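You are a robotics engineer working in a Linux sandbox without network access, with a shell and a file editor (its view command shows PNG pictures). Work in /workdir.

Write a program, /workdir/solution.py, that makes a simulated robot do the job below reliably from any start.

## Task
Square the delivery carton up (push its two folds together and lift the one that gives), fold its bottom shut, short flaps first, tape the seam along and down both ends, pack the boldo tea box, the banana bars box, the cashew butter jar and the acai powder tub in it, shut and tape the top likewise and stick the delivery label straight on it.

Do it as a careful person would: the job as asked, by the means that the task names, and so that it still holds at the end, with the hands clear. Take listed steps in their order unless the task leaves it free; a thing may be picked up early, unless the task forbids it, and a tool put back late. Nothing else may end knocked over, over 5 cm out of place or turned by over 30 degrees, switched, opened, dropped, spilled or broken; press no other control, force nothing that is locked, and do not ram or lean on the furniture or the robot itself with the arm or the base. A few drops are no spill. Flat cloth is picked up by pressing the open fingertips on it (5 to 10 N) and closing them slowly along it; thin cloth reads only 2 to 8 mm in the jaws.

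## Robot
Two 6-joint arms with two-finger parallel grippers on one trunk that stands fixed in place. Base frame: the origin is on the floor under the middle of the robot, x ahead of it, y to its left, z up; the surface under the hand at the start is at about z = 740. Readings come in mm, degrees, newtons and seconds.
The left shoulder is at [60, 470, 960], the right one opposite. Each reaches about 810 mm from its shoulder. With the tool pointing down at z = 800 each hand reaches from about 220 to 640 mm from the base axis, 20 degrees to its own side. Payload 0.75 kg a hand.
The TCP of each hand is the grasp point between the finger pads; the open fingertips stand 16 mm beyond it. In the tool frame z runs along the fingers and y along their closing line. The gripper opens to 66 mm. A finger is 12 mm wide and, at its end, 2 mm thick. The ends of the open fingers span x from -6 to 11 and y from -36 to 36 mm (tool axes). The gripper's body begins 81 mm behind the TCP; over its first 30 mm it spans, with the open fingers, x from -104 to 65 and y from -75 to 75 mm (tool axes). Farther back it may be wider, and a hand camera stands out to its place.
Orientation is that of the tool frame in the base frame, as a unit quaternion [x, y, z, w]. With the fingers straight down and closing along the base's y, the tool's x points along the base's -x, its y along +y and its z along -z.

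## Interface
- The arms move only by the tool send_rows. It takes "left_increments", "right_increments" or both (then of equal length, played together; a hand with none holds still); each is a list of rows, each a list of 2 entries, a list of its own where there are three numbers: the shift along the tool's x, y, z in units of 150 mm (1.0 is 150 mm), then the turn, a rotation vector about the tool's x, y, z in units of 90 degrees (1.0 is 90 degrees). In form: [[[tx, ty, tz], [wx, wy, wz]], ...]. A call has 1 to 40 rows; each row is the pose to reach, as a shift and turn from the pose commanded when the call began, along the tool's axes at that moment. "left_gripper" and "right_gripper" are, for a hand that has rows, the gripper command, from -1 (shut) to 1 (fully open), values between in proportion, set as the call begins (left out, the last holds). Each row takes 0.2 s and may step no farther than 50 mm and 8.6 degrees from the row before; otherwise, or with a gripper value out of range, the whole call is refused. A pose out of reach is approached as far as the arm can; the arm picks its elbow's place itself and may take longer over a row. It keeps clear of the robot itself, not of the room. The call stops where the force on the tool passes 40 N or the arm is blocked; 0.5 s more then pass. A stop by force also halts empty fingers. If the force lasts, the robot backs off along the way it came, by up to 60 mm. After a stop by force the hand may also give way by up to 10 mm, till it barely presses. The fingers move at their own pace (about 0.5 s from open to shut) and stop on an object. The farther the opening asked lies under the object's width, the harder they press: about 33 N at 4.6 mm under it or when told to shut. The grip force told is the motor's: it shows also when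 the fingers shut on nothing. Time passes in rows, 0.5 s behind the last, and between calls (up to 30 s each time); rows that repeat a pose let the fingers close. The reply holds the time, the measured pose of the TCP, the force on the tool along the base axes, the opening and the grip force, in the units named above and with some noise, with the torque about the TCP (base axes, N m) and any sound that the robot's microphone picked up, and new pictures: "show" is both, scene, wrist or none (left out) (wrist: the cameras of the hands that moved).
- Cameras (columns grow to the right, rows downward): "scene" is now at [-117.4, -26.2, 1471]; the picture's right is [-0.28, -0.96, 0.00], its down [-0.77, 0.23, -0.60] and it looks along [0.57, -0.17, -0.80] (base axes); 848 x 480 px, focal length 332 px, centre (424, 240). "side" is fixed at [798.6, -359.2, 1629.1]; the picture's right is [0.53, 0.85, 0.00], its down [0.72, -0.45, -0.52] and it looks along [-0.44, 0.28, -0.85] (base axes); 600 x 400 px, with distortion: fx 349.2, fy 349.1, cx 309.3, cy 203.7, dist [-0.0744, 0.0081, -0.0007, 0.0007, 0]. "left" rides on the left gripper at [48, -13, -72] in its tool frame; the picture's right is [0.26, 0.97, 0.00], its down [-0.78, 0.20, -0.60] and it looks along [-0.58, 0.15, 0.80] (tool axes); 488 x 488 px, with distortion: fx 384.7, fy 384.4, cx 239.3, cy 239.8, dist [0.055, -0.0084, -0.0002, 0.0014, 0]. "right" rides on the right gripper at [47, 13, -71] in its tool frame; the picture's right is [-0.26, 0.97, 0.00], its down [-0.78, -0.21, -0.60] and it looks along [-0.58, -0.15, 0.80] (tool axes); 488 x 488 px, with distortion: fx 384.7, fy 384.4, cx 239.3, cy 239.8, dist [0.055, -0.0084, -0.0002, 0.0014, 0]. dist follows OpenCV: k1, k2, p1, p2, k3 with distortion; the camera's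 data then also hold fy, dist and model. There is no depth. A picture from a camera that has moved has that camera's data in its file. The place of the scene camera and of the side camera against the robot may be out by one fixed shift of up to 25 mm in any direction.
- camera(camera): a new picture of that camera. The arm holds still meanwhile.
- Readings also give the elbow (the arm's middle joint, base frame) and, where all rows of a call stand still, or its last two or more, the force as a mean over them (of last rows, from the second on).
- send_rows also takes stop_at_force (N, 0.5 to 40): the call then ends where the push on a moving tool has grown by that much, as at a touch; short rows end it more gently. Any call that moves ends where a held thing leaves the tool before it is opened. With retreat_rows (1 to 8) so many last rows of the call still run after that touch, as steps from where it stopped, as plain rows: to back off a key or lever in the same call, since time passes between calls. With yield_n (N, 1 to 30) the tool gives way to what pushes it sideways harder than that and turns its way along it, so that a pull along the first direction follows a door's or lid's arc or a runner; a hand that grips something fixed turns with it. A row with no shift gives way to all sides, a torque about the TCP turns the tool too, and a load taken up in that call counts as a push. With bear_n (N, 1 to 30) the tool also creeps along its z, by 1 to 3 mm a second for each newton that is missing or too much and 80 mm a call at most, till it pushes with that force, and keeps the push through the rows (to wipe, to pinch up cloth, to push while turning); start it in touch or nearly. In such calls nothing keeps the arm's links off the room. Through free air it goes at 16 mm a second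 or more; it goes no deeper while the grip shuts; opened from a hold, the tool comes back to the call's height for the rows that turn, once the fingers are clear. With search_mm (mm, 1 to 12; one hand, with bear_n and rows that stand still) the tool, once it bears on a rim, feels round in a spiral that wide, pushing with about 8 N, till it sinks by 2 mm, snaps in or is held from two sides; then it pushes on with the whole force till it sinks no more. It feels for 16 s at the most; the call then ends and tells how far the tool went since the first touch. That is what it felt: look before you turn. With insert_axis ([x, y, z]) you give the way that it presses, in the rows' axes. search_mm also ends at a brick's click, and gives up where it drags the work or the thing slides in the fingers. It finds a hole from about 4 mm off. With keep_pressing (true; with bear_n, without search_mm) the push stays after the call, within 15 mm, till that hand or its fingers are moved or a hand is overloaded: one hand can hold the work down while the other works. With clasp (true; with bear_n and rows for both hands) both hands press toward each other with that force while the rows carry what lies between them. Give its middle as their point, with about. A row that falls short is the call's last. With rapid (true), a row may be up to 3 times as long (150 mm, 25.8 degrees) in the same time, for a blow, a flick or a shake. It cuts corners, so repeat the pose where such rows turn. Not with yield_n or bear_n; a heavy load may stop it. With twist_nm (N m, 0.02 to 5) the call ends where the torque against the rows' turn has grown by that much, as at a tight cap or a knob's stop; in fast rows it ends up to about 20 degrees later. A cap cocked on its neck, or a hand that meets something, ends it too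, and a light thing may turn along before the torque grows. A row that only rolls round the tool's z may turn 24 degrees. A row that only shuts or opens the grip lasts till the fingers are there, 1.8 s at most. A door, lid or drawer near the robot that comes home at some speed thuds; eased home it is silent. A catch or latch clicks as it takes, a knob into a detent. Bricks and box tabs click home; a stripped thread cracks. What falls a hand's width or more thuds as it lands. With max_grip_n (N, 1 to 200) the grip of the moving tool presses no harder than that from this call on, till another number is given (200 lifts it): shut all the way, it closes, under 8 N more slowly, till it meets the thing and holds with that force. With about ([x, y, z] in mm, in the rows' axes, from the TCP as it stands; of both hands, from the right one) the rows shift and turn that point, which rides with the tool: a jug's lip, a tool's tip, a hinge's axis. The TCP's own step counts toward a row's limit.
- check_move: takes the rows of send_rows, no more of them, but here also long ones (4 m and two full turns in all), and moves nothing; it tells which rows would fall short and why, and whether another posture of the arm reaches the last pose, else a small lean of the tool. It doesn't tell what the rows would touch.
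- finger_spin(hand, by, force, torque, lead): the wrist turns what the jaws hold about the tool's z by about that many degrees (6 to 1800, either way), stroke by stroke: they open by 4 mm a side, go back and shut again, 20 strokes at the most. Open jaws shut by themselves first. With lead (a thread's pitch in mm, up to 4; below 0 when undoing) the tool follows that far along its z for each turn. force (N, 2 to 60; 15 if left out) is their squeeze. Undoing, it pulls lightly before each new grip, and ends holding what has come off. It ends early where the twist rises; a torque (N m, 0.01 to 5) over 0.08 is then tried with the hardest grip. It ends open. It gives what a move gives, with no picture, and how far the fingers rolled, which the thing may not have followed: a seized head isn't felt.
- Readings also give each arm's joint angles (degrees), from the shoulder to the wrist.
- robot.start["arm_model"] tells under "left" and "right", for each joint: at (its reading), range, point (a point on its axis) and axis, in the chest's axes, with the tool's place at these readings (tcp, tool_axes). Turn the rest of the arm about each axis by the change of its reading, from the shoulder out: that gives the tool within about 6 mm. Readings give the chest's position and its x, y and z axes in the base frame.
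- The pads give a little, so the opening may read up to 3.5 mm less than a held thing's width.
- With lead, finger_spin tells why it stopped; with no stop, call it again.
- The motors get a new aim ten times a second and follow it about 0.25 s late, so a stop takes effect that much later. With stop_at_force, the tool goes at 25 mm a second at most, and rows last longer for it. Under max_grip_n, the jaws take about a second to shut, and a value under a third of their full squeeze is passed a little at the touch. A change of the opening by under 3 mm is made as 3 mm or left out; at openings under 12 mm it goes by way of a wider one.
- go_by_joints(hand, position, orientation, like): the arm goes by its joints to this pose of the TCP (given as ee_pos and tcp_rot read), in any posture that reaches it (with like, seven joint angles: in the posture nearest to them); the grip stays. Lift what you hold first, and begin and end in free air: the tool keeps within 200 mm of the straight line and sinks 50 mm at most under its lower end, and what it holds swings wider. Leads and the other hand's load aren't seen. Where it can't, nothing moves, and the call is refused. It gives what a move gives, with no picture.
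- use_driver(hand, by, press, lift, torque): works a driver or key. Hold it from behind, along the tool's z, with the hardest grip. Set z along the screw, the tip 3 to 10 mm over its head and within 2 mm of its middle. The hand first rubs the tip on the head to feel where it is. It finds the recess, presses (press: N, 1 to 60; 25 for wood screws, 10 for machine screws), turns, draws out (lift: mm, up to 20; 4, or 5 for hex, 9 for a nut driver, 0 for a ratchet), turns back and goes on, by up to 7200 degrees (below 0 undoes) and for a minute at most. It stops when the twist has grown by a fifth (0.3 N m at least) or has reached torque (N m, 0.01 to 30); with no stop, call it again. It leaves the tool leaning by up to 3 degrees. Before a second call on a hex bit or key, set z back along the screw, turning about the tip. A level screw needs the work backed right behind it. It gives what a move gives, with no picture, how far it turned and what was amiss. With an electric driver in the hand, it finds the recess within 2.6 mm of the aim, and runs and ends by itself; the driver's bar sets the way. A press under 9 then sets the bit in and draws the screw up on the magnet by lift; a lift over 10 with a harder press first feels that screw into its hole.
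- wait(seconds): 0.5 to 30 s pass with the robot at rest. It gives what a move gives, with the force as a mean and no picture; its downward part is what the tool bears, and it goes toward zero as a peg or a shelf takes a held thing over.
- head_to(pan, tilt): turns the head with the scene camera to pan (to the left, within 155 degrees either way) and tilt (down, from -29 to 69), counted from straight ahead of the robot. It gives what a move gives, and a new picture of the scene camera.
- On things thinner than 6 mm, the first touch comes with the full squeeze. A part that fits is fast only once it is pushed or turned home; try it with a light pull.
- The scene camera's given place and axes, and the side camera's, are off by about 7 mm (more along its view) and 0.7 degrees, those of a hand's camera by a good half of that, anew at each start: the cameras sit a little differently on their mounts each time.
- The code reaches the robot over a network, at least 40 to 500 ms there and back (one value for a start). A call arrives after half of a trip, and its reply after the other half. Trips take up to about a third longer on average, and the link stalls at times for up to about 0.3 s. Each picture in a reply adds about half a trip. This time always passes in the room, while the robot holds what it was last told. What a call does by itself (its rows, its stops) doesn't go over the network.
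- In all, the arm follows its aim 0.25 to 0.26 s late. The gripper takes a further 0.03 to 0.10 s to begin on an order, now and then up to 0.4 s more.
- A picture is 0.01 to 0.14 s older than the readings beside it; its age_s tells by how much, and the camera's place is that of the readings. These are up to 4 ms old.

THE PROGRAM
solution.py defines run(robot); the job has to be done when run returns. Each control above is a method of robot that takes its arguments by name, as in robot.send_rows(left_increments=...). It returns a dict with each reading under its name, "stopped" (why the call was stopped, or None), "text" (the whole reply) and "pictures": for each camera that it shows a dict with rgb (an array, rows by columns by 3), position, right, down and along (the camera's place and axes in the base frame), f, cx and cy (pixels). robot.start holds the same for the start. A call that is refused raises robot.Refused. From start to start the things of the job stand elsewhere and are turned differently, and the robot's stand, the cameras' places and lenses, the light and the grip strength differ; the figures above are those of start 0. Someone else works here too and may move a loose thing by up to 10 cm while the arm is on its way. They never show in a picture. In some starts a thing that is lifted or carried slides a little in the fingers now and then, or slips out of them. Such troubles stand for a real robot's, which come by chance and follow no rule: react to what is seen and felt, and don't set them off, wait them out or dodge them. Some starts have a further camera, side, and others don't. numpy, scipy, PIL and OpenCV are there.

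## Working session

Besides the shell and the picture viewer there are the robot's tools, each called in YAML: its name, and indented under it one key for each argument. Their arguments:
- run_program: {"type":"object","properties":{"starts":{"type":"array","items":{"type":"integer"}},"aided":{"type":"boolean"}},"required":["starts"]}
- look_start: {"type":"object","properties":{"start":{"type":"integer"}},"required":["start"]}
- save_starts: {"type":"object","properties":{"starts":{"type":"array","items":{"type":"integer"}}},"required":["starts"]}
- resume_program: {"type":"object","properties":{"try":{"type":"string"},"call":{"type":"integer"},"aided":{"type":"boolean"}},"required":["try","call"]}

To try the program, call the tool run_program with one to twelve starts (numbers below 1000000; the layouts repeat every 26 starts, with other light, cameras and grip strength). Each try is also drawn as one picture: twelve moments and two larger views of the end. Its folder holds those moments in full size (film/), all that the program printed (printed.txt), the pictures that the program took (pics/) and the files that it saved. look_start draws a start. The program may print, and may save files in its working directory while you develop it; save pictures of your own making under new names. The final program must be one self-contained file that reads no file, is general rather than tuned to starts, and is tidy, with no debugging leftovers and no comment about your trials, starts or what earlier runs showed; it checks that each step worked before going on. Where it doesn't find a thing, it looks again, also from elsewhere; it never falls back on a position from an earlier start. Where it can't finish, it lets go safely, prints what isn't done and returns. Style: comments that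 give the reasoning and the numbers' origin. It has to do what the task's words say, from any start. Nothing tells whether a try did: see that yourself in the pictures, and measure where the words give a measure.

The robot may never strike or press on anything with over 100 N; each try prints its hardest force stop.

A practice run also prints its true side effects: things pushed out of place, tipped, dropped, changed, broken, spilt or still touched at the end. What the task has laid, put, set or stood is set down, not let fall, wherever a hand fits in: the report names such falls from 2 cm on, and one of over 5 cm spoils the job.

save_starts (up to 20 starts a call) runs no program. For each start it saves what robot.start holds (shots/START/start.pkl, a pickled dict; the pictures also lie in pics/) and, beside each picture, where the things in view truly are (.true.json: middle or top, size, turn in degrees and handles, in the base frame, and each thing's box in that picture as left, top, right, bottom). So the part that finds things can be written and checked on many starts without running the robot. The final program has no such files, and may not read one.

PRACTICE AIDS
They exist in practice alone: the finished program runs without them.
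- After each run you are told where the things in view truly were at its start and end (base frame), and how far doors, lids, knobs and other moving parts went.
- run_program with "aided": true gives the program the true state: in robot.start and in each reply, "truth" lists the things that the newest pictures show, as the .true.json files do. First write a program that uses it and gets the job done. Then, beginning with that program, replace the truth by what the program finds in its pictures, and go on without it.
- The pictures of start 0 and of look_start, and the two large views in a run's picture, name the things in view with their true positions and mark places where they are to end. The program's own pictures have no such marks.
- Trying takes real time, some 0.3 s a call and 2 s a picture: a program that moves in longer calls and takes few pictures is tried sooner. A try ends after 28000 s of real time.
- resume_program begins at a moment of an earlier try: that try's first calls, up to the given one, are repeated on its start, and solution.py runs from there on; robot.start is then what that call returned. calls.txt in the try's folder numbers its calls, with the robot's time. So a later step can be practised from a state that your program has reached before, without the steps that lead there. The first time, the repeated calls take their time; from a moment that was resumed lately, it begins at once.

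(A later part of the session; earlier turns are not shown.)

run_program:
  starts: [140,141,142,143,144,145,146,147,148,149,158,162]

```text
start 140: the program ran to its end; ended at 1267 s after 685 calls; force stops 0; side effects: none; picture: runs/103_start140/film.png
truly, at the start (base frame, mm): delivery carton middle [545.0, -190.0, 742.0], turned -89.0 degrees; boldo tea box middle [445.0, 222.0, 770.0], turned -172.0 degrees; delivery carton inside top [501.0, -190.0, 818.0], turned -89.0 degrees; banana bars box middle [550.0, 33.0, 761.0], turned -116.0 degrees; cashew butter jar middle [375.0, -81.0, 773.0], turned -157.0 degrees; acai powder tub middle [559.0, 241.0, 777.0], turned -137.0 degrees; delivery label middle [663.0, 101.0, 815.0], turned -89.0 degrees; delivery carton left bottom flap middle [460.0, -155.0, 748.0], turned to 0.0 degrees (shut 90.0, open 0.0); delivery carton front bottom flap middle [457.0, -190.0, 742.0], turned to 0.0 degrees (shut 90.0, open 0.0); delivery carton back bottom flap middle [458.0, -340.0, 751.0], turned to 0.0 degrees (shut 90.0, open 0.0); delivery carton left wall middle [545.0, -155.0, 748.0], turned to 2.0 degrees (shut 90.0, open 0.0); delivery carton back wall middle [547.0, -340.0, 751.0], turned to 178.0 degrees (shut 90.0, open 0.0); delivery carton left top flap middle [630.0, -154.0, 748.0], turned to 0.0 degrees (shut 90.0, open 0.0); delivery carton front top flap middle [634.0, -189.0, 742.0], turned to 0.0 degrees (shut 90.0, open 0.0); delivery carton back top flap middle [636.0, -339.0, 751.0], turned to 0.0 degrees (shut 90.0, open 0.0)
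truly, at the end (base frame, mm): delivery carton middle [513.0, -75.0, 792.0], turned -32.0 degrees; boldo tea box middle [418.0, -92.0, 777.0], turned 57.0 degrees; delivery carton inside top [473.0, -140.0, 748.0], turned -32.0 degrees; banana bars box middle [524.0, -166.0, 768.0], turned -122.0 degrees; cashew butter jar middle [449.0, -170.0, 776.0], turned 50.0 degrees; acai powder tub middle [485.0, -106.0, 781.0], turned -51.0 degrees; delivery label middle [489.0, -111.0, 845.0], turned -122.0 degrees
truly, parts that move: delivery carton left bottom flap turns from 90 (shut) to 0 (open) degrees: 0 at the start, 0 to 104.8 on the way, 89.7 at the end; delivery carton front bottom flap turns from 90 (shut) to 0 (open) degrees: 0 at the start, 0 to 90.3 on the way, 90 at the end; delivery carton back bottom flap turns from 90 (shut) to 0 (open) degrees: 0 at the start, -3.1 to 90.3 on the way, 90 at the end; delivery carton left wall turns from 90 (shut) to 0 (open) degrees: 2 at the start, 2 to 135 on the way, 87.5 at the end; delivery carton back wall turns from 90 (shut) to 0 (open) degrees: 178 at the start, 45 to 178 on the way, 92.5 at the end; delivery carton left top flap turns from 90 (shut) to 0 (open) degrees: 0 at the start, -0.7 to 98 on the way, 90 at the end; delivery carton front top flap turns from 90 (shut) to 0 (open) degrees: 0 at the start, -1.2 to 90.3 on the way, 90.3 at the end; delivery carton back top flap turns from 90 (shut) to 0 (open) degrees: 0 at the start, -1.2 to 90.3 on the way, 90.2 at the end

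start 141: the program ran to its end; ended at 1258 s after 678 calls; force stops 0; side effects: none; picture: runs/103_start141/film.png
truly, at the start (base frame, mm): delivery carton middle [496.0, -87.0, 742.0], turned -84.0 degrees; boldo tea box middle [343.0, 76.0, 770.0], turned -102.0 degrees; delivery carton inside top [451.0, -92.0, 818.0], turned -84.0 degrees; banana bars box middle [532.0, 126.0, 761.0], turned 76.0 degrees; cashew butter jar middle [335.0, 319.0, 773.0], turned 2.0 degrees; acai powder tub middle [355.0, 201.0, 777.0], turned -172.0 degrees; delivery label middle [619.0, 234.0, 815.0], turned -78.0 degrees; delivery carton front bottom flap middle [407.0, -96.0, 742.0], turned to 0.0 degrees (shut 90.0, open 0.0); delivery carton left bottom flap middle [408.0, -61.0, 748.0], turned to 0.0 degrees (shut 90.0, open 0.0); delivery carton back bottom flap middle [422.0, -245.0, 751.0], turned to 0.0 degrees (shut 90.0, open 0.0); delivery carton left wall middle [492.0, -52.0, 748.0], turned to 2.0 degrees (shut 90.0, open 0.0); delivery carton back wall middle [511.0, -236.0, 751.0], turned to 178.0 degrees (shut 90.0, open 0.0); delivery carton left top flap middle [577.0, -44.0, 748.0], turned to 0.0 degrees (shut 90.0, open 0.0); delivery carton front top flap middle [584.0, -78.0, 742.0], turned to 0.0 degrees (shut 90.0, open 0.0); delivery carton back top flap middle [599.0, -228.0, 751.0], turned to 0.0 degrees (shut 90.0, open 0.0)
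truly, at the end (base frame, mm): delivery carton middle [482.0, -79.0, 793.0], turned -28.0 degrees; boldo tea box middle [393.0, -103.0, 777.0], turned -119.0 degrees; delivery carton inside top [447.0, -147.0, 748.0], turned -28.0 degrees; banana bars box middle [502.0, -167.0, 768.0], turned 62.0 degrees; cashew butter jar middle [429.0, -175.0, 776.0], turned -144.0 degrees; acai powder tub middle [464.0, -117.0, 781.0], turned -156.0 degrees; delivery label middle [458.0, -113.0, 845.0], turned -117.0 degrees
truly, parts that move: delivery carton front bottom flap turns from 90 (shut) to 0 (open) degrees: 0 at the start, 0 to 90.3 on the way, 90 at the end; delivery carton left bottom flap turns from 90 (shut) to 0 (open) degrees: 0 at the start, 0 to 104.8 on the way, 89.7 at the end; delivery carton back bottom flap turns from 90 (shut) to 0 (open) degrees: 0 at the start, -2.3 to 90.3 on the way, 89.9 at the end; delivery carton left wall turns from 90 (shut) to 0 (open) degrees: 2 at the start, 2 to 135 on the way, 89 at the end; delivery carton back wall turns from 90 (shut) to 0 (open) degrees: 178 at the start, 45 to 178 on the way, 91 at the end; delivery carton left top flap turns from 90 (shut) to 0 (open) degrees: 0 at the start, -0.5 to 95.2 on the way, 89.9 at the end; delivery carton front top flap turns from 90 (shut) to 0 (open) degrees: 0 at the start, -4.6 to 90.3 on the way, 90.3 at the end; delivery carton back top flap turns from 90 (shut) to 0 (open) degrees: 0 at the start, -1 to 90.3 on the way, 90.2 at the end

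start 142: the program ran to its end; ended at 1447 s after 677 calls; force stops 0; side effects: none; picture: runs/103_start142/film.png
truly, at the start (base frame, mm): delivery carton middle [457.0, -182.0, 742.0], turned -91.0 degrees; boldo tea box middle [366.0, 257.0, 770.0], turned -120.0 degrees; delivery carton inside top [413.0, -182.0, 818.0], turned -91.0 degrees; banana bars box middle [463.0, 54.0, 761.0], turned -57.0 degrees; cashew butter jar middle [334.0, 24.0, 773.0], turned -71.0 degrees; acai powder tub middle [525.0, 237.0, 777.0], turned 113.0 degrees; delivery label middle [580.0, 107.0, 815.0], turned -91.0 degrees; delivery carton left bottom flap middle [373.0, -146.0, 748.0], turned to 0.0 degrees (shut 90.0, open 0.0); delivery carton front bottom flap middle [368.0, -181.0, 742.0], turned to 0.0 degrees (shut 90.0, open 0.0); delivery carton left wall middle [458.0, -147.0, 748.0], turned to 2.0 degrees (shut 90.0, open 0.0); delivery carton back bottom flap middle [367.0, -331.0, 751.0], turned to 0.0 degrees (shut 90.0, open 0.0); label feeder middle [606.0, 106.0, 777.0], turned -91.0 degrees; delivery carton back wall middle [456.0, -332.0, 751.0], turned to 178.0 degrees (shut 90.0, open 0.0); delivery carton left top flap middle [542.0, -148.0, 748.0], turned to 0.0 degrees (shut 90.0, open 0.0); delivery carton front top flap middle [546.0, -183.0, 742.0], turned to 0.0 degrees (shut 90.0, open 0.0); delivery carton back top flap middle [544.0, -333.0, 751.0], turned to 0.0 degrees (shut 90.0, open 0.0)
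truly, at the end (base frame, mm): delivery carton middle [474.0, -72.0, 792.0], turned -28.0 degrees; boldo tea box middle [381.0, -98.0, 777.0], turned 57.0 degrees; delivery carton inside top [438.0, -139.0, 748.0], turned -28.0 degrees; banana bars box middle [494.0, -157.0, 768.0], turned 61.0 degrees; cashew butter jar middle [420.0, -167.0, 776.0], turned -178.0 degrees; acai powder tub middle [451.0, -108.0, 781.0], turned 141.0 degrees; delivery label middle [450.0, -107.0, 845.0], turned -117.0 degrees; green tape gun middle [475.0, -573.0, 769.0], turned 10.0 degrees
truly, parts that move: delivery carton left bottom flap turns from 90 (shut) to 0 (open) degrees: 0 at the start, 0 to 107.9 on the way, 89.7 at the end; delivery carton front bottom flap turns from 90 (shut) to 0 (open) degrees: 0 at the start, 0 to 90.4 on the way, 90 at the end; delivery carton left wall turns from 90 (shut) to 0 (open) degrees: 2 at the start, 2 to 135 on the way, 87.5 at the end; delivery carton back bottom flap turns from 90 (shut) to 0 (open) degrees: 0 at the start, -2.1 to 90.3 on the way, 90 at the end; delivery carton back wall turns from 90 (shut) to 0 (open) degrees: 178 at the start, 45 to 178 on the way, 92.5 at the end; delivery carton left top flap turns from 90 (shut) to 0 (open) degrees: 0 at the start, 0 to 95.7 on the way, 89.9 at the end; delivery carton front top flap turns from 90 (shut) to 0 (open) degrees: 0 at the start, -5.4 to 90.4 on the way, 90.3 at the end; delivery carton back top flap turns from 90 (shut) to 0 (open) degrees: 0 at the start, -0.9 to 90.3 on the way, 90.2 at the end

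start 143: the program ran to its end; ended at 1378 s after 691 calls; force stops 0; side effects: none; picture: runs/103_start143/film.png
truly, at the start (base frame, mm): delivery carton middle [424.0, -277.0, 742.0], turned -103.0 degrees; boldo tea box middle [368.0, -18.0, 770.0], turned -111.0 degrees; delivery carton inside top [381.0, -267.0, 818.0], turned -103.0 degrees; banana bars box middle [461.0, -52.0, 761.0], turned -113.0 degrees; cashew butter jar middle [510.0, 61.0, 773.0], turned -111.0 degrees; acai powder tub middle [425.0, 162.0, 777.0], turned 59.0 degrees; delivery label middle [625.0, 53.0, 815.0], turned -102.0 degrees; delivery carton back wall middle [391.0, -423.0, 751.0], turned to 178.0 degrees (shut 90.0, open 0.0); delivery carton front top flap middle [511.0, -297.0, 742.0], turned to 0.0 degrees (shut 90.0, open 0.0); delivery carton back top flap middle [477.0, -443.0, 751.0], turned to 0.0 degrees (shut 90.0, open 0.0); delivery carton left top flap middle [515.0, -262.0, 748.0], turned to 0.0 degrees (shut 90.0, open 0.0); delivery carton left wall middle [432.0, -243.0, 748.0], turned to 2.0 degrees (shut 90.0, open 0.0); delivery carton front bottom flap middle [338.0, -257.0, 742.0], turned to 0.0 degrees (shut 90.0, open 0.0); delivery carton back bottom flap middle [304.0, -403.0, 751.0], turned to 0.0 degrees (shut 90.0, open 0.0); delivery carton left bottom flap middle [349.0, -224.0, 748.0], turned to 0.0 degrees (shut 90.0, open 0.0); leaflet middle [789.0, -379.0, 873.0], turned -98.0 degrees
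truly, at the end (base frame, mm): delivery carton middle [472.0, -78.0, 792.0], turned -29.0 degrees; boldo tea box middle [380.0, -102.0, 777.0], turned -123.0 degrees; delivery carton inside top [435.0, -146.0, 748.0], turned -29.0 degrees; banana bars box middle [493.0, -164.0, 768.0], turned -119.0 degrees; cashew butter jar middle [416.0, -179.0, 776.0], turned 12.0 degrees; acai powder tub middle [449.0, -112.0, 781.0], turned 92.0 degrees; delivery label middle [452.0, -116.0, 845.0], turned -118.0 degrees
truly, parts that move: delivery carton back wall turns from 90 (shut) to 0 (open) degrees: 178 at the start, 45 to 178 on the way, 92.4 at the end; delivery carton front top flap turns from 90 (shut) to 0 (open) degrees: 0 at the start, -5.3 to 90.4 on the way, 90.3 at the end; delivery carton back top flap turns from 90 (shut) to 0 (open) degrees: 0 at the start, -0.7 to 90.3 on the way, 90.2 at the end; delivery carton left top flap turns from 90 (shut) to 0 (open) degrees: 0 at the start, -0.3 to 95.6 on the way, 90 at the end; delivery carton left wall turns from 90 (shut) to 0 (open) degrees: 2 at the start, 2 to 135 on the way, 87.6 at the end; delivery carton front bottom flap turns from 90 (shut) to 0 (open) degrees: 0 at the start, 0 to 90.3 on the way, 90 at the end; delivery carton back bottom flap turns from 90 (shut) to 0 (open) degrees: 0 at the start, -2.2 to 90.3 on the way, 90 at the end; delivery carton left bottom flap turns from 90 (shut) to 0 (open) degrees: 0 at the start, 0 to 103 on the way, 89.7 at the end

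start 144: the program ran to its end; ended at 1383 s after 696 calls; force stops 0; side effects: none; picture: runs/103_start144/film.png
truly, at the start (base frame, mm): delivery carton middle [494.0, -122.0, 742.0], turned -87.0 degrees; boldo tea box middle [350.0, 119.0, 770.0], turned -76.0 degrees; delivery carton inside top [449.0, -124.0, 818.0], turned -87.0 degrees; banana bars box middle [516.0, 121.0, 761.0], turned -158.0 degrees; cashew butter jar middle [456.0, 366.0, 773.0], turned -75.0 degrees; acai powder tub middle [441.0, 256.0, 777.0], turned 126.0 degrees; delivery label middle [661.0, 174.0, 815.0], turned -67.0 degrees; delivery carton left bottom flap middle [407.0, -91.0, 748.0], turned to 0.0 degrees (shut 90.0, open 0.0); delivery carton front bottom flap middle [405.0, -126.0, 742.0], turned to 0.0 degrees (shut 90.0, open 0.0); delivery carton left wall middle [492.0, -87.0, 748.0], turned to 2.0 degrees (shut 90.0, open 0.0); delivery carton back bottom flap middle [413.0, -276.0, 751.0], turned to 0.0 degrees (shut 90.0, open 0.0); delivery carton back wall middle [501.0, -272.0, 751.0], turned to 178.0 degrees (shut 90.0, open 0.0); delivery carton left top flap middle [577.0, -82.0, 748.0], turned to 0.0 degrees (shut 90.0, open 0.0); delivery carton front top flap middle [582.0, -117.0, 742.0], turned to 0.0 degrees (shut 90.0, open 0.0); delivery carton back top flap middle [590.0, -267.0, 751.0], turned to 0.0 degrees (shut 90.0, open 0.0)
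truly, at the end (base frame, mm): delivery carton middle [516.0, -79.0, 792.0], turned -32.0 degrees; boldo tea box middle [421.0, -93.0, 777.0], turned -127.0 degrees; delivery carton inside top [475.0, -144.0, 748.0], turned -32.0 degrees; banana bars box middle [526.0, -166.0, 768.0], turned 59.0 degrees; cashew butter jar middle [451.0, -174.0, 776.0], turned 178.0 degrees; acai powder tub middle [490.0, -109.0, 781.0], turned 135.0 degrees; delivery label middle [490.0, -115.0, 845.0], turned -120.0 degrees
truly, parts that move: delivery carton left bottom flap turns from 90 (shut) to 0 (open) degrees: 0 at the start, 0 to 103.7 on the way, 89.7 at the end; delivery carton front bottom flap turns from 90 (shut) to 0 (open) degrees: 0 at the start, 0 to 90.3 on the way, 90 at the end; delivery carton left wall turns from 90 (shut) to 0 (open) degrees: 2 at the start, 2 to 135 on the way, 88.3 at the end; delivery carton back bottom flap turns from 90 (shut) to 0 (open) degrees: 0 at the start, -2.7 to 90.3 on the way, 90 at the end; delivery carton back wall turns from 90 (shut) to 0 (open) degrees: 178 at the start, 45 to 178 on the way, 91.7 at the end; delivery carton left top flap turns from 90 (shut) to 0 (open) degrees: 0 at the start, -0.2 to 96.1 on the way, 90 at the end; delivery carton front top flap turns from 90 (shut) to 0 (open) degrees: 0 at the start, -2.4 to 90.3 on the way, 90.3 at the end; delivery carton back top flap turns from 90 (shut) to 0 (open) degrees: 0 at the start, -1 to 90.3 on the way, 90.2 at the end

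start 145: the program ran to its end; ended at 1532 s after 784 calls; force stops 0; side effects: none; picture: runs/103_start145/film.png
truly, at the start (base frame, mm): delivery carton middle [456.0, -224.0, 742.0], turned -54.0 degrees; boldo tea box middle [323.0, 72.0, 770.0], turned 3.0 degrees; delivery carton inside top [421.0, -250.0, 818.0], turned -54.0 degrees; banana bars box middle [447.0, -17.0, 761.0], turned 129.0 degrees; cashew butter jar middle [327.0, 189.0, 773.0], turned 18.0 degrees; acai powder tub middle [470.0, 207.0, 777.0], turned -107.0 degrees; delivery label middle [587.0, 48.0, 815.0], turned -73.0 degrees; delivery carton left bottom flap middle [367.0, -246.0, 748.0], turned to 0.0 degrees (shut 90.0, open 0.0); delivery carton left wall middle [436.0, -195.0, 748.0], turned to 2.0 degrees (shut 90.0, open 0.0); delivery carton front bottom flap middle [385.0, -276.0, 742.0], turned to 0.0 degrees (shut 90.0, open 0.0); delivery carton left top flap middle [504.0, -145.0, 748.0], turned to 0.0 degrees (shut 90.0, open 0.0); delivery carton front top flap middle [528.0, -171.0, 742.0], turned to 0.0 degrees (shut 90.0, open 0.0); delivery carton back bottom flap middle [474.0, -397.0, 751.0], turned to 0.0 degrees (shut 90.0, open 0.0); delivery carton back wall middle [546.0, -344.0, 751.0], turned to 178.0 degrees (shut 90.0, open 0.0); delivery carton back top flap middle [617.0, -291.0, 751.0], turned to 0.0 degrees (shut 90.0, open 0.0); label feeder middle [611.0, 55.0, 777.0], turned -73.0 degrees
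truly, at the end (base frame, mm): delivery carton middle [470.0, -82.0, 792.0], turned -29.0 degrees; boldo tea box middle [377.0, -106.0, 777.0], turned 57.0 degrees; delivery carton inside top [434.0, -149.0, 748.0], turned -29.0 degrees; banana bars box middle [492.0, -166.0, 768.0], turned 60.0 degrees; cashew butter jar middle [414.0, -184.0, 776.0], turned 99.0 degrees; acai powder tub middle [449.0, -111.0, 781.0], turned -83.0 degrees; delivery label middle [447.0, -116.0, 845.0], turned -117.0 degrees; green tape gun middle [481.0, -558.0, 769.0], turned 2.0 degrees
truly, parts that move: delivery carton left bottom flap turns from 90 (shut) to 0 (open) degrees: 0 at the start, 0 to 105.7 on the way, 89.7 at the end; delivery carton left wall turns from 90 (shut) to 0 (open) degrees: 2 at the start, 2 to 135 on the way, 87.5 at the end; delivery carton front bottom flap turns from 90 (shut) to 0 (open) degrees: 0 at the start, 0 to 90.3 on the way, 90 at the end; delivery carton left top flap turns from 90 (shut) to 0 (open) degrees: 0 at the start, 0 to 95.4 on the way, 89.9 at the end; delivery carton front top flap turns from 90 (shut) to 0 (open) degrees: 0 at the start, -5.6 to 90.3 on the way, 90.3 at the end; delivery carton back bottom flap turns from 90 (shut) to 0 (open) degrees: 0 at the start, -2.9 to 90.3 on the way, 90 at the end; delivery carton back wall turns from 90 (shut) to 0 (open) degrees: 178 at the start, 45 to 178 on the way, 92.5 at the end; delivery carton back top flap turns from 90 (shut) to 0 (open) degrees: 0 at the start, -5.6 to 90.3 on the way, 90.2 at the end

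start 146: the program ran to its end; ended at 1497 s after 738 calls; force stops 2, the hardest at 40 N; side effects: none; picture: runs/103_start146/film.png
truly, at the start (base frame, mm): delivery carton middle [345.0, -89.0, 742.0], turned -84.0 degrees; boldo tea box middle [285.0, 174.0, 770.0], turned -11.0 degrees; delivery carton inside top [301.0, -93.0, 818.0], turned -84.0 degrees; banana bars box middle [430.0, 107.0, 761.0], turned -7.0 degrees; cashew butter jar middle [329.0, 310.0, 773.0], turned 128.0 degrees; acai powder tub middle [506.0, 275.0, 777.0], turned 121.0 degrees; delivery label middle [587.0, 128.0, 815.0], turned -74.0 degrees; delivery carton left wall middle [342.0, -54.0, 748.0], turned to 2.0 degrees (shut 90.0, open 0.0); delivery carton left bottom flap middle [257.0, -63.0, 748.0], turned to 0.0 degrees (shut 90.0, open 0.0); delivery carton front bottom flap middle [257.0, -98.0, 742.0], turned to 0.0 degrees (shut 90.0, open 0.0); delivery carton left top flap middle [426.0, -44.0, 748.0], turned to 0.0 degrees (shut 90.0, open 0.0); delivery carton front top flap middle [434.0, -79.0, 742.0], turned to 0.0 degrees (shut 90.0, open 0.0); delivery carton back wall middle [362.0, -238.0, 751.0], turned to 178.0 degrees (shut 90.0, open 0.0); delivery carton back bottom flap middle [274.0, -247.0, 751.0], turned to 0.0 degrees (shut 90.0, open 0.0); delivery carton back top flap middle [450.0, -228.0, 751.0], turned to 0.0 degrees (shut 90.0, open 0.0); label feeder middle [612.0, 135.0, 777.0], turned -74.0 degrees
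truly, at the end (base frame, mm): delivery carton middle [469.0, -70.0, 792.0], turned -27.0 degrees; boldo tea box middle [376.0, -96.0, 777.0], turned 58.0 degrees; delivery carton inside top [433.0, -138.0, 748.0], turned -27.0 degrees; banana bars box middle [488.0, -152.0, 768.0], turned 62.0 degrees; cashew butter jar middle [416.0, -167.0, 776.0], turned -121.0 degrees; acai powder tub middle [452.0, -103.0, 781.0], turned 159.0 degrees; delivery label middle [442.0, -110.0, 845.0], turned -116.0 degrees; green tape gun middle [455.0, -534.0, 769.0], turned 27.0 degrees
truly, parts that move: delivery carton left wall turns from 90 (shut) to 0 (open) degrees: 2 at the start, 2 to 135 on the way, 87.5 at the end; delivery carton left bottom flap turns from 90 (shut) to 0 (open) degrees: 0 at the start, 0 to 102.8 on the way, 89.7 at the end; delivery carton front bottom flap turns from 90 (shut) to 0 (open) degrees: 0 at the start, 0 to 90.3 on the way, 90 at the end; delivery carton left top flap turns from 90 (shut) to 0 (open) degrees: 0 at the start, 0 to 94.9 on the way, 90 at the end; delivery carton front top flap turns from 90 (shut) to 0 (open) degrees: 0 at the start, -6.1 to 90.3 on the way, 90.3 at the end; delivery carton back wall turns from 90 (shut) to 0 (open) degrees: 178 at the start, 45 to 178 on the way, 92.5 at the end; delivery carton back bottom flap turns from 90 (shut) to 0 (open) degrees: 0 at the start, -2.3 to 90.3 on the way, 90 at the end; delivery carton back top flap turns from 90 (shut) to 0 (open) degrees: 0 at the start, -1.9 to 90.3 on the way, 90.2 at the end

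start 147: the program ran to its end; ended at 1532 s after 700 calls; force stops 0; side effects: none; picture: runs/103_start147/film.png
truly, at the start (base frame, mm): delivery carton middle [378.0, -207.0, 742.0], turned -83.0 degrees; boldo tea box middle [369.0, 84.0, 770.0], turned -19.0 degrees; delivery carton inside top [334.0, -212.0, 818.0], turned -83.0 degrees; banana bars box middle [445.0, -34.0, 761.0], turned -22.0 degrees; cashew butter jar middle [339.0, -15.0, 773.0], turned 173.0 degrees; acai powder tub middle [428.0, 263.0, 777.0], turned -57.0 degrees; delivery label middle [526.0, 80.0, 815.0], turned -77.0 degrees; label feeder middle [551.0, 86.0, 777.0], turned -77.0 degrees; delivery carton left wall middle [374.0, -172.0, 748.0], turned to 2.0 degrees (shut 90.0, open 0.0); delivery carton left top flap middle [459.0, -162.0, 748.0], turned to 0.0 degrees (shut 90.0, open 0.0); delivery carton left bottom flap middle [290.0, -182.0, 748.0], turned to 0.0 degrees (shut 90.0, open 0.0); delivery carton front bottom flap middle [290.0, -217.0, 742.0], turned to 0.0 degrees (shut 90.0, open 0.0); delivery carton front top flap middle [466.0, -197.0, 742.0], turned to 0.0 degrees (shut 90.0, open 0.0); delivery carton back bottom flap middle [307.0, -366.0, 751.0], turned to 0.0 degrees (shut 90.0, open 0.0); delivery carton back wall middle [395.0, -356.0, 751.0], turned to 178.0 degrees (shut 90.0, open 0.0); delivery carton back top flap middle [484.0, -346.0, 751.0], turned to 0.0 degrees (shut 90.0, open 0.0)
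truly, at the end (base frame, mm): boldo tea box middle [377.0, -102.0, 777.0], turned 57.0 degrees; delivery carton inside top [432.0, -148.0, 748.0], turned -29.0 degrees; banana bars box middle [488.0, -166.0, 768.0], turned -118.0 degrees; cashew butter jar middle [410.0, -181.0, 776.0], turned -30.0 degrees; acai powder tub middle [444.0, -114.0, 781.0], turned -94.0 degrees; delivery label middle [442.0, -119.0, 845.0], turned -118.0 degrees; green tape gun middle [386.0, -569.0, 769.0], turned 4.0 degrees
truly, parts that move: delivery carton left wall turns from 90 (shut) to 0 (open) degrees: 2 at the start, 2 to 135 on the way, 87.5 at the end; delivery carton left top flap turns from 90 (shut) to 0 (open) degrees: 0 at the start, 0 to 98.6 on the way, 90 at the end; delivery carton left bottom flap turns from 90 (shut) to 0 (open) degrees: 0 at the start, 0 to 105.4 on the way, 89.7 at the end; delivery carton front bottom flap turns from 90 (shut) to 0 (open) degrees: 0 at the start, 0 to 90.3 on the way, 90 at the end; delivery carton front top flap turns from 90 (shut) to 0 (open) degrees: 0 at the start, -4.5 to 90.3 on the way, 90.3 at the end; delivery carton back bottom flap turns from 90 (shut) to 0 (open) degrees: 0 at the start, -3.4 to 90.3 on the way, 90 at the end; delivery carton back wall turns from 90 (shut) to 0 (open) degrees: 178 at the start, 45 to 178 on the way, 92.5 at the end; delivery carton back top flap turns from 90 (shut) to 0 (open) degrees: 0 at the start, -4.6 to 90.3 on the way, 90.2 at the end

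start 148: the program ran to its end; ended at 1581 s after 756 calls; force stops 0; side effects: none; picture: runs/103_start148/film.png
truly, at the start (base frame, mm): delivery carton middle [434.0, -187.0, 742.0], turned -78.0 degrees; boldo tea box middle [309.0, 8.0, 770.0], turned 107.0 degrees; delivery carton inside top [391.0, -196.0, 818.0], turned -78.0 degrees; banana bars box middle [493.0, -25.0, 761.0], turned 170.0 degrees; cashew butter jar middle [333.0, 112.0, 773.0], turned -97.0 degrees; acai powder tub middle [461.0, 181.0, 777.0], turned 134.0 degrees; delivery label middle [565.0, 89.0, 815.0], turned -101.0 degrees; delivery carton back bottom flap middle [378.0, -351.0, 751.0], turned to 0.0 degrees (shut 90.0, open 0.0); delivery carton front bottom flap middle [347.0, -205.0, 742.0], turned to 0.0 degrees (shut 90.0, open 0.0); delivery carton left bottom flap middle [344.0, -169.0, 748.0], turned to 0.0 degrees (shut 90.0, open 0.0); delivery carton back wall middle [465.0, -333.0, 751.0], turned to 178.0 degrees (shut 90.0, open 0.0); delivery carton left wall middle [427.0, -152.0, 748.0], turned to 2.0 degrees (shut 90.0, open 0.0); delivery carton right bottom flap middle [389.0, -385.0, 744.0], turned to -0.0 degrees (shut 90.0, open 0.0); delivery carton right wall middle [472.0, -368.0, 744.0], turned to 2.0 degrees (shut 90.0, open 0.0); label feeder middle [590.0, 84.0, 777.0], turned -101.0 degrees; delivery carton back top flap middle [552.0, -315.0, 751.0], turned to 0.0 degrees (shut 90.0, open 0.0)
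truly, at the end (base frame, mm): delivery carton middle [464.0, -73.0, 792.0], turned -27.0 degrees; boldo tea box middle [371.0, -97.0, 777.0], turned 60.0 degrees; delivery carton inside top [429.0, -142.0, 748.0], turned -27.0 degrees; banana bars box middle [486.0, -152.0, 768.0], turned 64.0 degrees; cashew butter jar middle [411.0, -175.0, 776.0], turned 68.0 degrees; acai powder tub middle [441.0, -105.0, 781.0], turned -178.0 degrees; delivery label middle [437.0, -110.0, 845.0], turned -117.0 degrees; green tape gun middle [369.0, -592.0, 769.0], turned 2.0 degrees
truly, parts that move: delivery carton back bottom flap turns from 90 (shut) to 0 (open) degrees: 0 at the start, -2.9 to 90.3 on the way, 90 at the end; delivery carton front bottom flap turns from 90 (shut) to 0 (open) degrees: 0 at the start, 0 to 90.3 on the way, 90 at the end; delivery carton left bottom flap turns from 90 (shut) to 0 (open) degrees: 0 at the start, 0 to 104.9 on the way, 89.7 at the end; delivery carton back wall turns from 90 (shut) to 0 (open) degrees: 178 at the start, 45 to 178 on the way, 90.5 at the end; delivery carton left wall turns from 90 (shut) to 0 (open) degrees: 2 at the start, 2 to 135 on the way, 89.5 at the end; delivery carton right bottom flap turns from 90 (shut) to 0 (open) degrees: -0 at the start, -0 to 98 on the way, 89.7 at the end; delivery carton right wall turns from 90 (shut) to 0 (open) degrees: 2 at the start, 2 to 135 on the way, 89.5 at the end; delivery carton back top flap turns from 90 (shut) to 0 (open) degrees: 0 at the start, -0.8 to 90.3 on the way, 90.2 at the end

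start 149: the program ran to its end; ended at 1213 s after 654 calls; force stops 0; side effects: none; picture: runs/103_start149/film.png
truly, at the start (base frame, mm): delivery carton middle [390.0, -133.0, 742.0], turned -74.0 degrees; boldo tea box middle [394.0, 66.0, 770.0], turned -109.0 degrees; delivery carton inside top [347.0, -145.0, 818.0], turned -74.0 degrees; banana bars box middle [529.0, 83.0, 761.0], turned 62.0 degrees; cashew butter jar middle [401.0, 183.0, 773.0], turned -109.0 degrees; acai powder tub middle [446.0, 281.0, 777.0], turned 71.0 degrees; delivery label middle [657.0, 156.0, 815.0], turned -83.0 degrees; delivery carton left bottom flap middle [298.0, -123.0, 748.0], turned to 0.0 degrees (shut 90.0, open 0.0); delivery carton left wall middle [380.0, -99.0, 748.0], turned to 2.0 degrees (shut 90.0, open 0.0); delivery carton front bottom flap middle [304.0, -157.0, 742.0], turned to 0.0 degrees (shut 90.0, open 0.0); delivery carton left top flap middle [462.0, -76.0, 748.0], turned to 0.0 degrees (shut 90.0, open 0.0); delivery carton front top flap middle [475.0, -109.0, 742.0], turned to 0.0 degrees (shut 90.0, open 0.0); delivery carton back bottom flap middle [345.0, -302.0, 751.0], turned to 0.0 degrees (shut 90.0, open 0.0); delivery carton back wall middle [431.0, -277.0, 751.0], turned to 178.0 degrees (shut 90.0, open 0.0); delivery carton back top flap middle [516.0, -253.0, 751.0], turned to 0.0 degrees (shut 90.0, open 0.0); label feeder middle [682.0, 159.0, 777.0], turned -83.0 degrees
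truly, at the end (base frame, mm): delivery carton middle [469.0, -73.0, 792.0], turned -28.0 degrees; boldo tea box middle [378.0, -95.0, 777.0], turned -122.0 degrees; delivery carton inside top [433.0, -140.0, 748.0], turned -28.0 degrees; banana bars box middle [490.0, -153.0, 768.0], turned 65.0 degrees; cashew butter jar middle [412.0, -173.0, 776.0], turned 138.0 degrees; acai powder tub middle [450.0, -105.0, 781.0], turned 73.0 degrees; delivery label middle [443.0, -109.0, 845.0], turned -117.0 degrees
truly, parts that move: delivery carton left bottom flap turns from 90 (shut) to 0 (open) degrees: 0 at the start, 0 to 105.7 on the way, 89.7 at the end; delivery carton left wall turns from 90 (shut) to 0 (open) degrees: 2 at the start, 2 to 135 on the way, 87.5 at the end; delivery carton front bottom flap turns from 90 (shut) to 0 (open) degrees: 0 at the start, 0 to 90.3 on the way, 90 at the end; delivery carton left top flap turns from 90 (shut) to 0 (open) degrees: 0 at the start, -0.9 to 95.8 on the way, 89.9 at the end; delivery carton front top flap turns from 90 (shut) to 0 (open) degrees: 0 at the start, -5.7 to 90.5 on the way, 90.3 at the end; delivery carton back bottom flap turns from 90 (shut) to 0 (open) degrees: 0 at the start, -2.1 to 90.3 on the way, 90 at the end; delivery carton back wall turns from 90 (shut) to 0 (open) degrees: 178 at the start, 45 to 178 on the way, 92.5 at the end; delivery carton back top flap turns from 90 (shut) to 0 (open) degrees: 0 at the start, -0.7 to 90.3 on the way, 90.2 at the end

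start 158: the program ran to its end; ended at 1227 s after 681 calls; force stops 0; side effects: none; picture: runs/103_start158/film.png
truly, at the start (base frame, mm): delivery carton middle [515.0, -51.0, 742.0], turned -74.0 degrees; boldo tea box middle [318.0, 165.0, 770.0], turned -28.0 degrees; delivery carton inside top [473.0, -63.0, 818.0], turned -74.0 degrees; banana bars box middle [440.0, 120.0, 761.0], turned 83.0 degrees; cashew butter jar middle [306.0, 310.0, 773.0], turned 152.0 degrees; acai powder tub middle [414.0, 368.0, 777.0], turned 67.0 degrees; delivery label middle [561.0, 187.0, 815.0], turned -52.0 degrees; label feeder middle [582.0, 203.0, 777.0], turned -52.0 degrees; delivery carton left bottom flap middle [424.0, -41.0, 748.0], turned to 0.0 degrees (shut 90.0, open 0.0); delivery carton front bottom flap middle [430.0, -76.0, 742.0], turned to 0.0 degrees (shut 90.0, open 0.0); delivery carton back bottom flap middle [472.0, -220.0, 751.0], turned to 0.0 degrees (shut 90.0, open 0.0); delivery carton left wall middle [506.0, -17.0, 748.0], turned to 2.0 degrees (shut 90.0, open 0.0); delivery carton right bottom flap middle [485.0, -252.0, 744.0], turned to -0.0 degrees (shut 90.0, open 0.0); delivery carton back wall middle [557.0, -195.0, 751.0], turned to 178.0 degrees (shut 90.0, open 0.0); delivery carton left top flap middle [587.0, 7.0, 748.0], turned to 0.0 degrees (shut 90.0, open 0.0); delivery carton right wall middle [567.0, -229.0, 744.0], turned to 2.0 degrees (shut 90.0, open 0.0)
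truly, at the end (base frame, mm): delivery carton middle [472.0, -78.0, 792.0], turned -28.0 degrees; boldo tea box middle [382.0, -105.0, 777.0], turned 60.0 degrees; delivery carton inside top [436.0, -145.0, 748.0], turned -28.0 degrees; banana bars box middle [490.0, -162.0, 768.0], turned 63.0 degrees; cashew butter jar middle [418.0, -180.0, 776.0], turned 64.0 degrees; acai powder tub middle [453.0, -113.0, 781.0], turned 6.0 degrees; delivery label middle [448.0, -115.0, 845.0], turned -117.0 degrees
truly, parts that move: delivery carton left bottom flap turns from 90 (shut) to 0 (open) degrees: 0 at the start, 0 to 101.7 on the way, 89.7 at the end; delivery carton front bottom flap turns from 90 (shut) to 0 (open) degrees: 0 at the start, 0 to 90.3 on the way, 90 at the end; delivery carton back bottom flap turns from 90 (shut) to 0 (open) degrees: 0 at the start, -2.2 to 90.3 on the way, 90 at the end; delivery carton left wall turns from 90 (shut) to 0 (open) degrees: 2 at the start, 2 to 135 on the way, 87.5 at the end; delivery carton right bottom flap turns from 90 (shut) to 0 (open) degrees: -0 at the start, -0 to 102.5 on the way, 89.7 at the end; delivery carton back wall turns from 90 (shut) to 0 (open) degrees: 178 at the start, 45 to 178 on the way, 92.5 at the end; delivery carton left top flap turns from 90 (shut) to 0 (open) degrees: 0 at the start, 0 to 99 on the way, 90 at the end; delivery carton right wall turns from 90 (shut) to 0 (open) degrees: 2 at the start, 2 to 135 on the way, 87.5 at the end

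start 162: the program ran to its end; ended at 1279 s after 691 calls; force stops 0; side effects: none; picture: runs/103_start162/film.png
truly, at the start (base frame, mm): delivery carton middle [460.0, -285.0, 742.0], turned -119.0 degrees; boldo tea box middle [333.0, 29.0, 770.0], turned 166.0 degrees; delivery carton inside top [421.0, -263.0, 818.0], turned -119.0 degrees; banana bars box middle [427.0, -89.0, 761.0], turned 172.0 degrees; cashew butter jar middle [307.0, 166.0, 773.0], turned 167.0 degrees; acai powder tub middle [512.0, 145.0, 777.0], turned 1.0 degrees; delivery label middle [513.0, 19.0, 815.0], turned -93.0 degrees; label feeder middle [539.0, 18.0, 777.0], turned -93.0 degrees; delivery carton left bottom flap middle [403.0, -213.0, 748.0], turned to 0.0 degrees (shut 90.0, open 0.0); delivery carton front bottom flap middle [382.0, -242.0, 742.0], turned to 0.0 degrees (shut 90.0, open 0.0); delivery carton back bottom flap middle [309.0, -372.0, 751.0], turned to 0.0 degrees (shut 90.0, open 0.0); delivery carton left wall middle [477.0, -254.0, 748.0], turned to 2.0 degrees (shut 90.0, open 0.0); delivery carton back wall middle [386.0, -416.0, 751.0], turned to 178.0 degrees (shut 90.0, open 0.0); delivery carton right bottom flap middle [295.0, -405.0, 744.0], turned to -0.0 degrees (shut 90.0, open 0.0); delivery carton left top flap middle [551.0, -296.0, 748.0], turned to 0.0 degrees (shut 90.0, open 0.0); delivery carton right wall middle [369.0, -447.0, 744.0], turned to 2.0 degrees (shut 90.0, open 0.0)
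truly, at the end (base frame, mm): delivery carton middle [463.0, -83.0, 792.0], turned -29.0 degrees; boldo tea box middle [375.0, -106.0, 777.0], turned 59.0 degrees; delivery carton inside top [426.0, -150.0, 748.0], turned -29.0 degrees; banana bars box middle [485.0, -167.0, 768.0], turned 62.0 degrees; cashew butter jar middle [409.0, -186.0, 776.0], turned 30.0 degrees; delivery label middle [441.0, -117.0, 845.0], turned -116.0 degrees
truly, parts that move: delivery carton left bottom flap turns from 90 (shut) to 0 (open) degrees: 0 at the start, 0 to 103.3 on the way, 89.7 at the end; delivery carton front bottom flap turns from 90 (shut) to 0 (open) degrees: 0 at the start, 0 to 90.4 on the way, 90 at the end; delivery carton back bottom flap turns from 90 (shut) to 0 (open) degrees: 0 at the start, -3.1 to 90.3 on the way, 90 at the end; delivery carton left wall turns from 90 (shut) to 0 (open) degrees: 2 at the start, 2 to 135 on the way, 87.7 at the end; delivery carton back wall turns from 90 (shut) to 0 (open) degrees: 178 at the start, 45 to 178 on the way, 92.3 at the end; delivery carton right bottom flap turns from 90 (shut) to 0 (open) degrees: -0 at the start, -1.4 to 104.8 on the way, 89.7 at the end; delivery carton left top flap turns from 90 (shut) to 0 (open) degrees: 0 at the start, 0 to 97.5 on the way, 90 at the end; delivery carton right wall turns from 90 (shut) to 0 (open) degrees: 2 at the start, 2 to 135 on the way, 87.7 at the end
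```

```bash
cd /workdir; for d in runs/103_*; do echo "== $d: $(cat $d/printed.txt | tr '\n' '|' | cut -c1-400)  pics: $(ls $d/pics | wc -l)"; done; cat dev/x15.py; head -5 runs/103_start146/calls.txt; grep -n -i -E "stop|force" runs/103_start146/calls.txt | head
```

```text
== runs/103_start140:   pics: 300
== runs/103_start141:   pics: 302
== runs/103_start142:   pics: 298
== runs/103_start143:   pics: 312
== runs/103_start144:   pics: 304
== runs/103_start145:   pics: 344
== runs/103_start146:   pics: 330
== runs/103_start147:   pics: 316
== runs/103_start148:   pics: 320
== runs/103_start149:   pics: 290
== runs/103_start158:   pics: 314
== runs/103_start162:   pics: 302
from cl import *
import io
exec(open('/workdir/dev/dbg.py').read().split('def freeze')[1].split('def trace_back')[0].join(['import io\ndef freeze','']))
def job(n,run='098'):
    j=Clean(run,n); f='/tmp/j%d.pkl'%n
    if os.path.exists(f): thaw(j,open(f,'rb').read())
    else: j.survey(); open(f,'wb').write(freeze(j))
    c=j.carton; j.things=[j.leaflet,j.gun,j.feeder,c]
    c.shape, c.yaws, c.loose, c.guesses = standing_carton, (-100, 80), (5, 5, 5, 5, 0), (); c.state=vec(431,-142,j.top+BOARD+HIGH,-28,90,90,90,90,90)
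    return j
def strip(j,f):
    c=j.carton; v=j.v(f); j.look=lambda *a:[v]; c.state[4:]=90; ok=possible(j.follow,c,40); p,R=c.pose
    s,y=np.meshgrid(np.arange(-235,80,1.0),np.arange(75,-75,-1.0),indexing='ij')
    P=p+np.stack([-END-np.minimum(s,0),y,BOARD-np.maximum(s,0)],-1)@R.T; uv=np.float32(v.project(P))
    a=cv2.remap(np.ascontiguousarray(v.rgb[:,:,::-1]),uv,None,cv2.INTER_CUBIC); a[235:]=np.clip(a[235:]*1.7,0,255)
    for k in(235,255,275,295): a[k,:12]=255
    cv2.putText(a,j.d.split('start')[1][:3]+' '+f[:-6],(2,12),0,.42,(255,0,0),1)
    line = np.r_[np.linspace((100, 0, BOARD), (-100, 0, BOARD), 12), np.linspace((-END, 0, -12), (-END, 0, -39), 5),np.linspace((-END, 0, -44), (-END, 0, -59), 4)]
    left, on, right = (look_up(v.tones, v.project(p + (line + y * Y) @ R.T))[:, 1] for y in (54, 0, -54))
    print(f,ok is not None,I(c.state),I(100*(on-(left+right)/2)),j.strip_shows()); return a
if __name__=='__main__':
    j=job(136); show([strip(j,'%d_scene'%k) for k in(695,699,772,849,922,1039,1110,1156)],8)
1 0.9 s go_by_joints
2 2.0 s go_by_joints
3 5.3 s send_rows
4 6.8 s head_to
5 9.5 s send_rows
```

View /workdir/runs/103_start162/film.png

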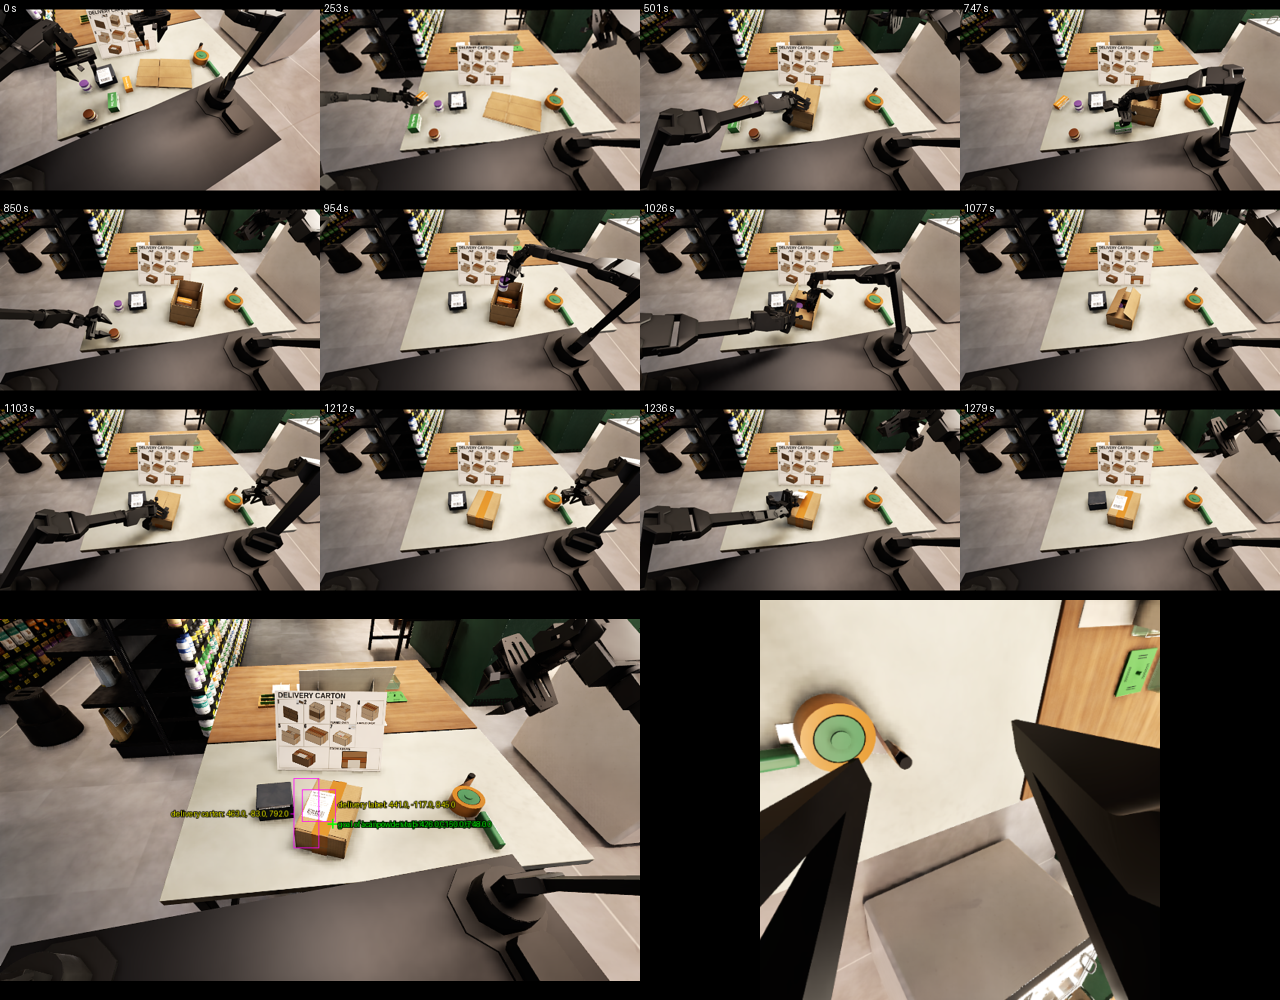

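save_starts:
  starts: [140,141,142,143,144,145,146,147,148,149,158,162]

```text
shots/140: start.pkl, pics/000_scene.true.json, pics/000_right.true.json, pics/000_left.true.json, pics/000_side.true.json
shots/141: start.pkl, pics/000_scene.true.json, pics/000_right.true.json, pics/000_left.true.json, pics/000_side.true.json
shots/142: start.pkl, pics/000_scene.true.json, pics/000_right.true.json, pics/000_left.true.json, pics/000_side.true.json
shots/143: start.pkl, pics/000_scene.true.json, pics/000_right.true.json, pics/000_left.true.json, pics/000_side.true.json
shots/144: start.pkl, pics/000_scene.true.json, pics/000_right.true.json, pics/000_left.true.json, pics/000_side.true.json
shots/145: start.pkl, pics/000_scene.true.json, pics/000_right.true.json, pics/000_left.true.json, pics/000_side.true.json
shots/146: start.pkl, pics/000_scene.true.json, pics/000_right.true.json, pics/000_left.true.json, pics/000_side.true.json
shots/147: start.pkl, pics/000_scene.true.json, pics/000_right.true.json, pics/000_left.true.json, pics/000_side.true.json
shots/148: start.pkl, pics/000_scene.true.json, pics/000_right.true.json, pics/000_left.true.json, pics/000_side.true.json
shots/149: start.pkl, pics/000_scene.true.json, pics/000_right.true.json, pics/000_left.true.json, pics/000_side.true.json
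shots/158: start.pkl, pics/000_scene.true.json, pics/000_right.true.json, pics/000_left.true.json, pics/000_side.true.json
shots/162: start.pkl, pics/000_scene.true.json, pics/000_right.true.json, pics/000_left.true.json, pics/000_side.true.json
```

```bash
cd /workdir; cat dev/cl.py; ls runs/103_start146/pics | grep png | tr '\n' ' ' | sed 's/.png//g; s/_scene/s/g; s/_right/r/g; s/_left/l/g; s/_side/d/g'; echo; ls runs/103_start146 runs/103_start146/film; nproc
```

```text
"""rebuilding what a clean try saw"""
from pv import *
def I(v): return str(np.round(v).astype(int).tolist()).replace(' ','')
PARK=vec(0,-25,95,0,60,0)
class Clean(Job):
    def __init__(s,name,n):
        s.d='/workdir/runs/%s_start%d/pics/'%(name,n)
        class F: start=pickle.load(open('/workdir/shots/%d/start.pkl'%n,'rb'))
        Job.__init__(s,F); s.files=sorted((os.path.basename(f)[:-4] for f in glob.glob(s.d+'*.png') if '000_' not in f),key=lambda f:int(f.split('_')[0])); s.k=1
        for h,a in s.arms.items(): a.q=PARK.copy()
    def pic(s,f):
        c=json.load(open(s.d+f+'.json')); c['rgb']=cv2.imread(s.d+f+'.png')[:,:,::-1].copy(); return c
    def q_of(s,f,bend):
        h=f.split('_')[1]; cam=lambda c:View(h,c,None).given
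        return posture(h,compose(cam(s.pic(f)),compose(inverse(cam(s.robot.start['pictures'][h])),pose_in(s.robot.start,h))),bend)
    def raw(s,f,bend=1,o=45,**q):
        h=f.split('_')[1]; Q={k:PARK for k in HANDS}; Q.update(q)
        if h in HANDS and h not in q: Q[h]=s.q_of(f,bend)
        return View(h,s.pic(f),Q,{k:o for k in HANDS})
    def v(s,*a,**k): return s.develop(s.raw(*a,**k))
    def shoot(s,cam):
        f=s.files[s.k]; s.k+=1; assert f.endswith(cam),(f,cam)
        return s.raw(f,getattr(s,'bend',1),66)
    def travel(s,*w): s.bend=w[0].start[4]
    def park(s,*a): pass
    def take_charge(s,h): pass
    def call(s,*a,**k): pass
def show(ims,n=4): cv2.imwrite('/workdir/v/a.png',grid(ims,min(n,len(ims))))
000l 000r 000s 000d 005s 008l 012l 016l 019l 023l 027l 031l 035l 039l 045l 050l 054l 058l 063r 067r 071r 075r 078r 082r 086r 090r 093r 097r 103r 107r 110r 113s 114s 119s 120l 124l 136s 140s 145s 149s 150l 152l 162s 165s 166l 167r 189s 190s 194s 195l 196r 214s 222s 224s 232s 239s 240l 241r 249s 253s 260s 268s 275s 284s 285s 289s 290l 294s 295s 298s 299r 302r 310s 324s 329s 349s 350s 356s 372s 376s 383s 386s 387l 390l 401s 403s 404r 408r 415s 416r 425s 430s 431l 433l 444s 448s 449r 453s 457s 458r 462r 467s 468r 477s 484s 485l 489l 502s 505s 506r 509r 517s 520s 521r 523r 536s 539s 540r 542r 548s 549r 559s 564s 565l 568l 579s 582s 583r 587r 593s 594r 602s 604s 611s 617s 618l 619r 624s 628s 634s 642s 649s 660s 661s 665s 666l 670s 671s 674s 675r 677r 684s 697s 702s 722s 723s 725s 726s 732s 733l 742s 743l 747s 767s 768s 
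runs/103_start146:
calls.txt
film
film.png
pics
printed.txt
solution.py

runs/103_start146/film:
00_0s.png
01_284s.png
02_730s.png
03_915s.png
04_1029s.png
05_1148s.png
06_1233s.png
07_1289s.png
08_1313s.png
09_1425s.png
10_1456s.png
11_1497s.png
2
```

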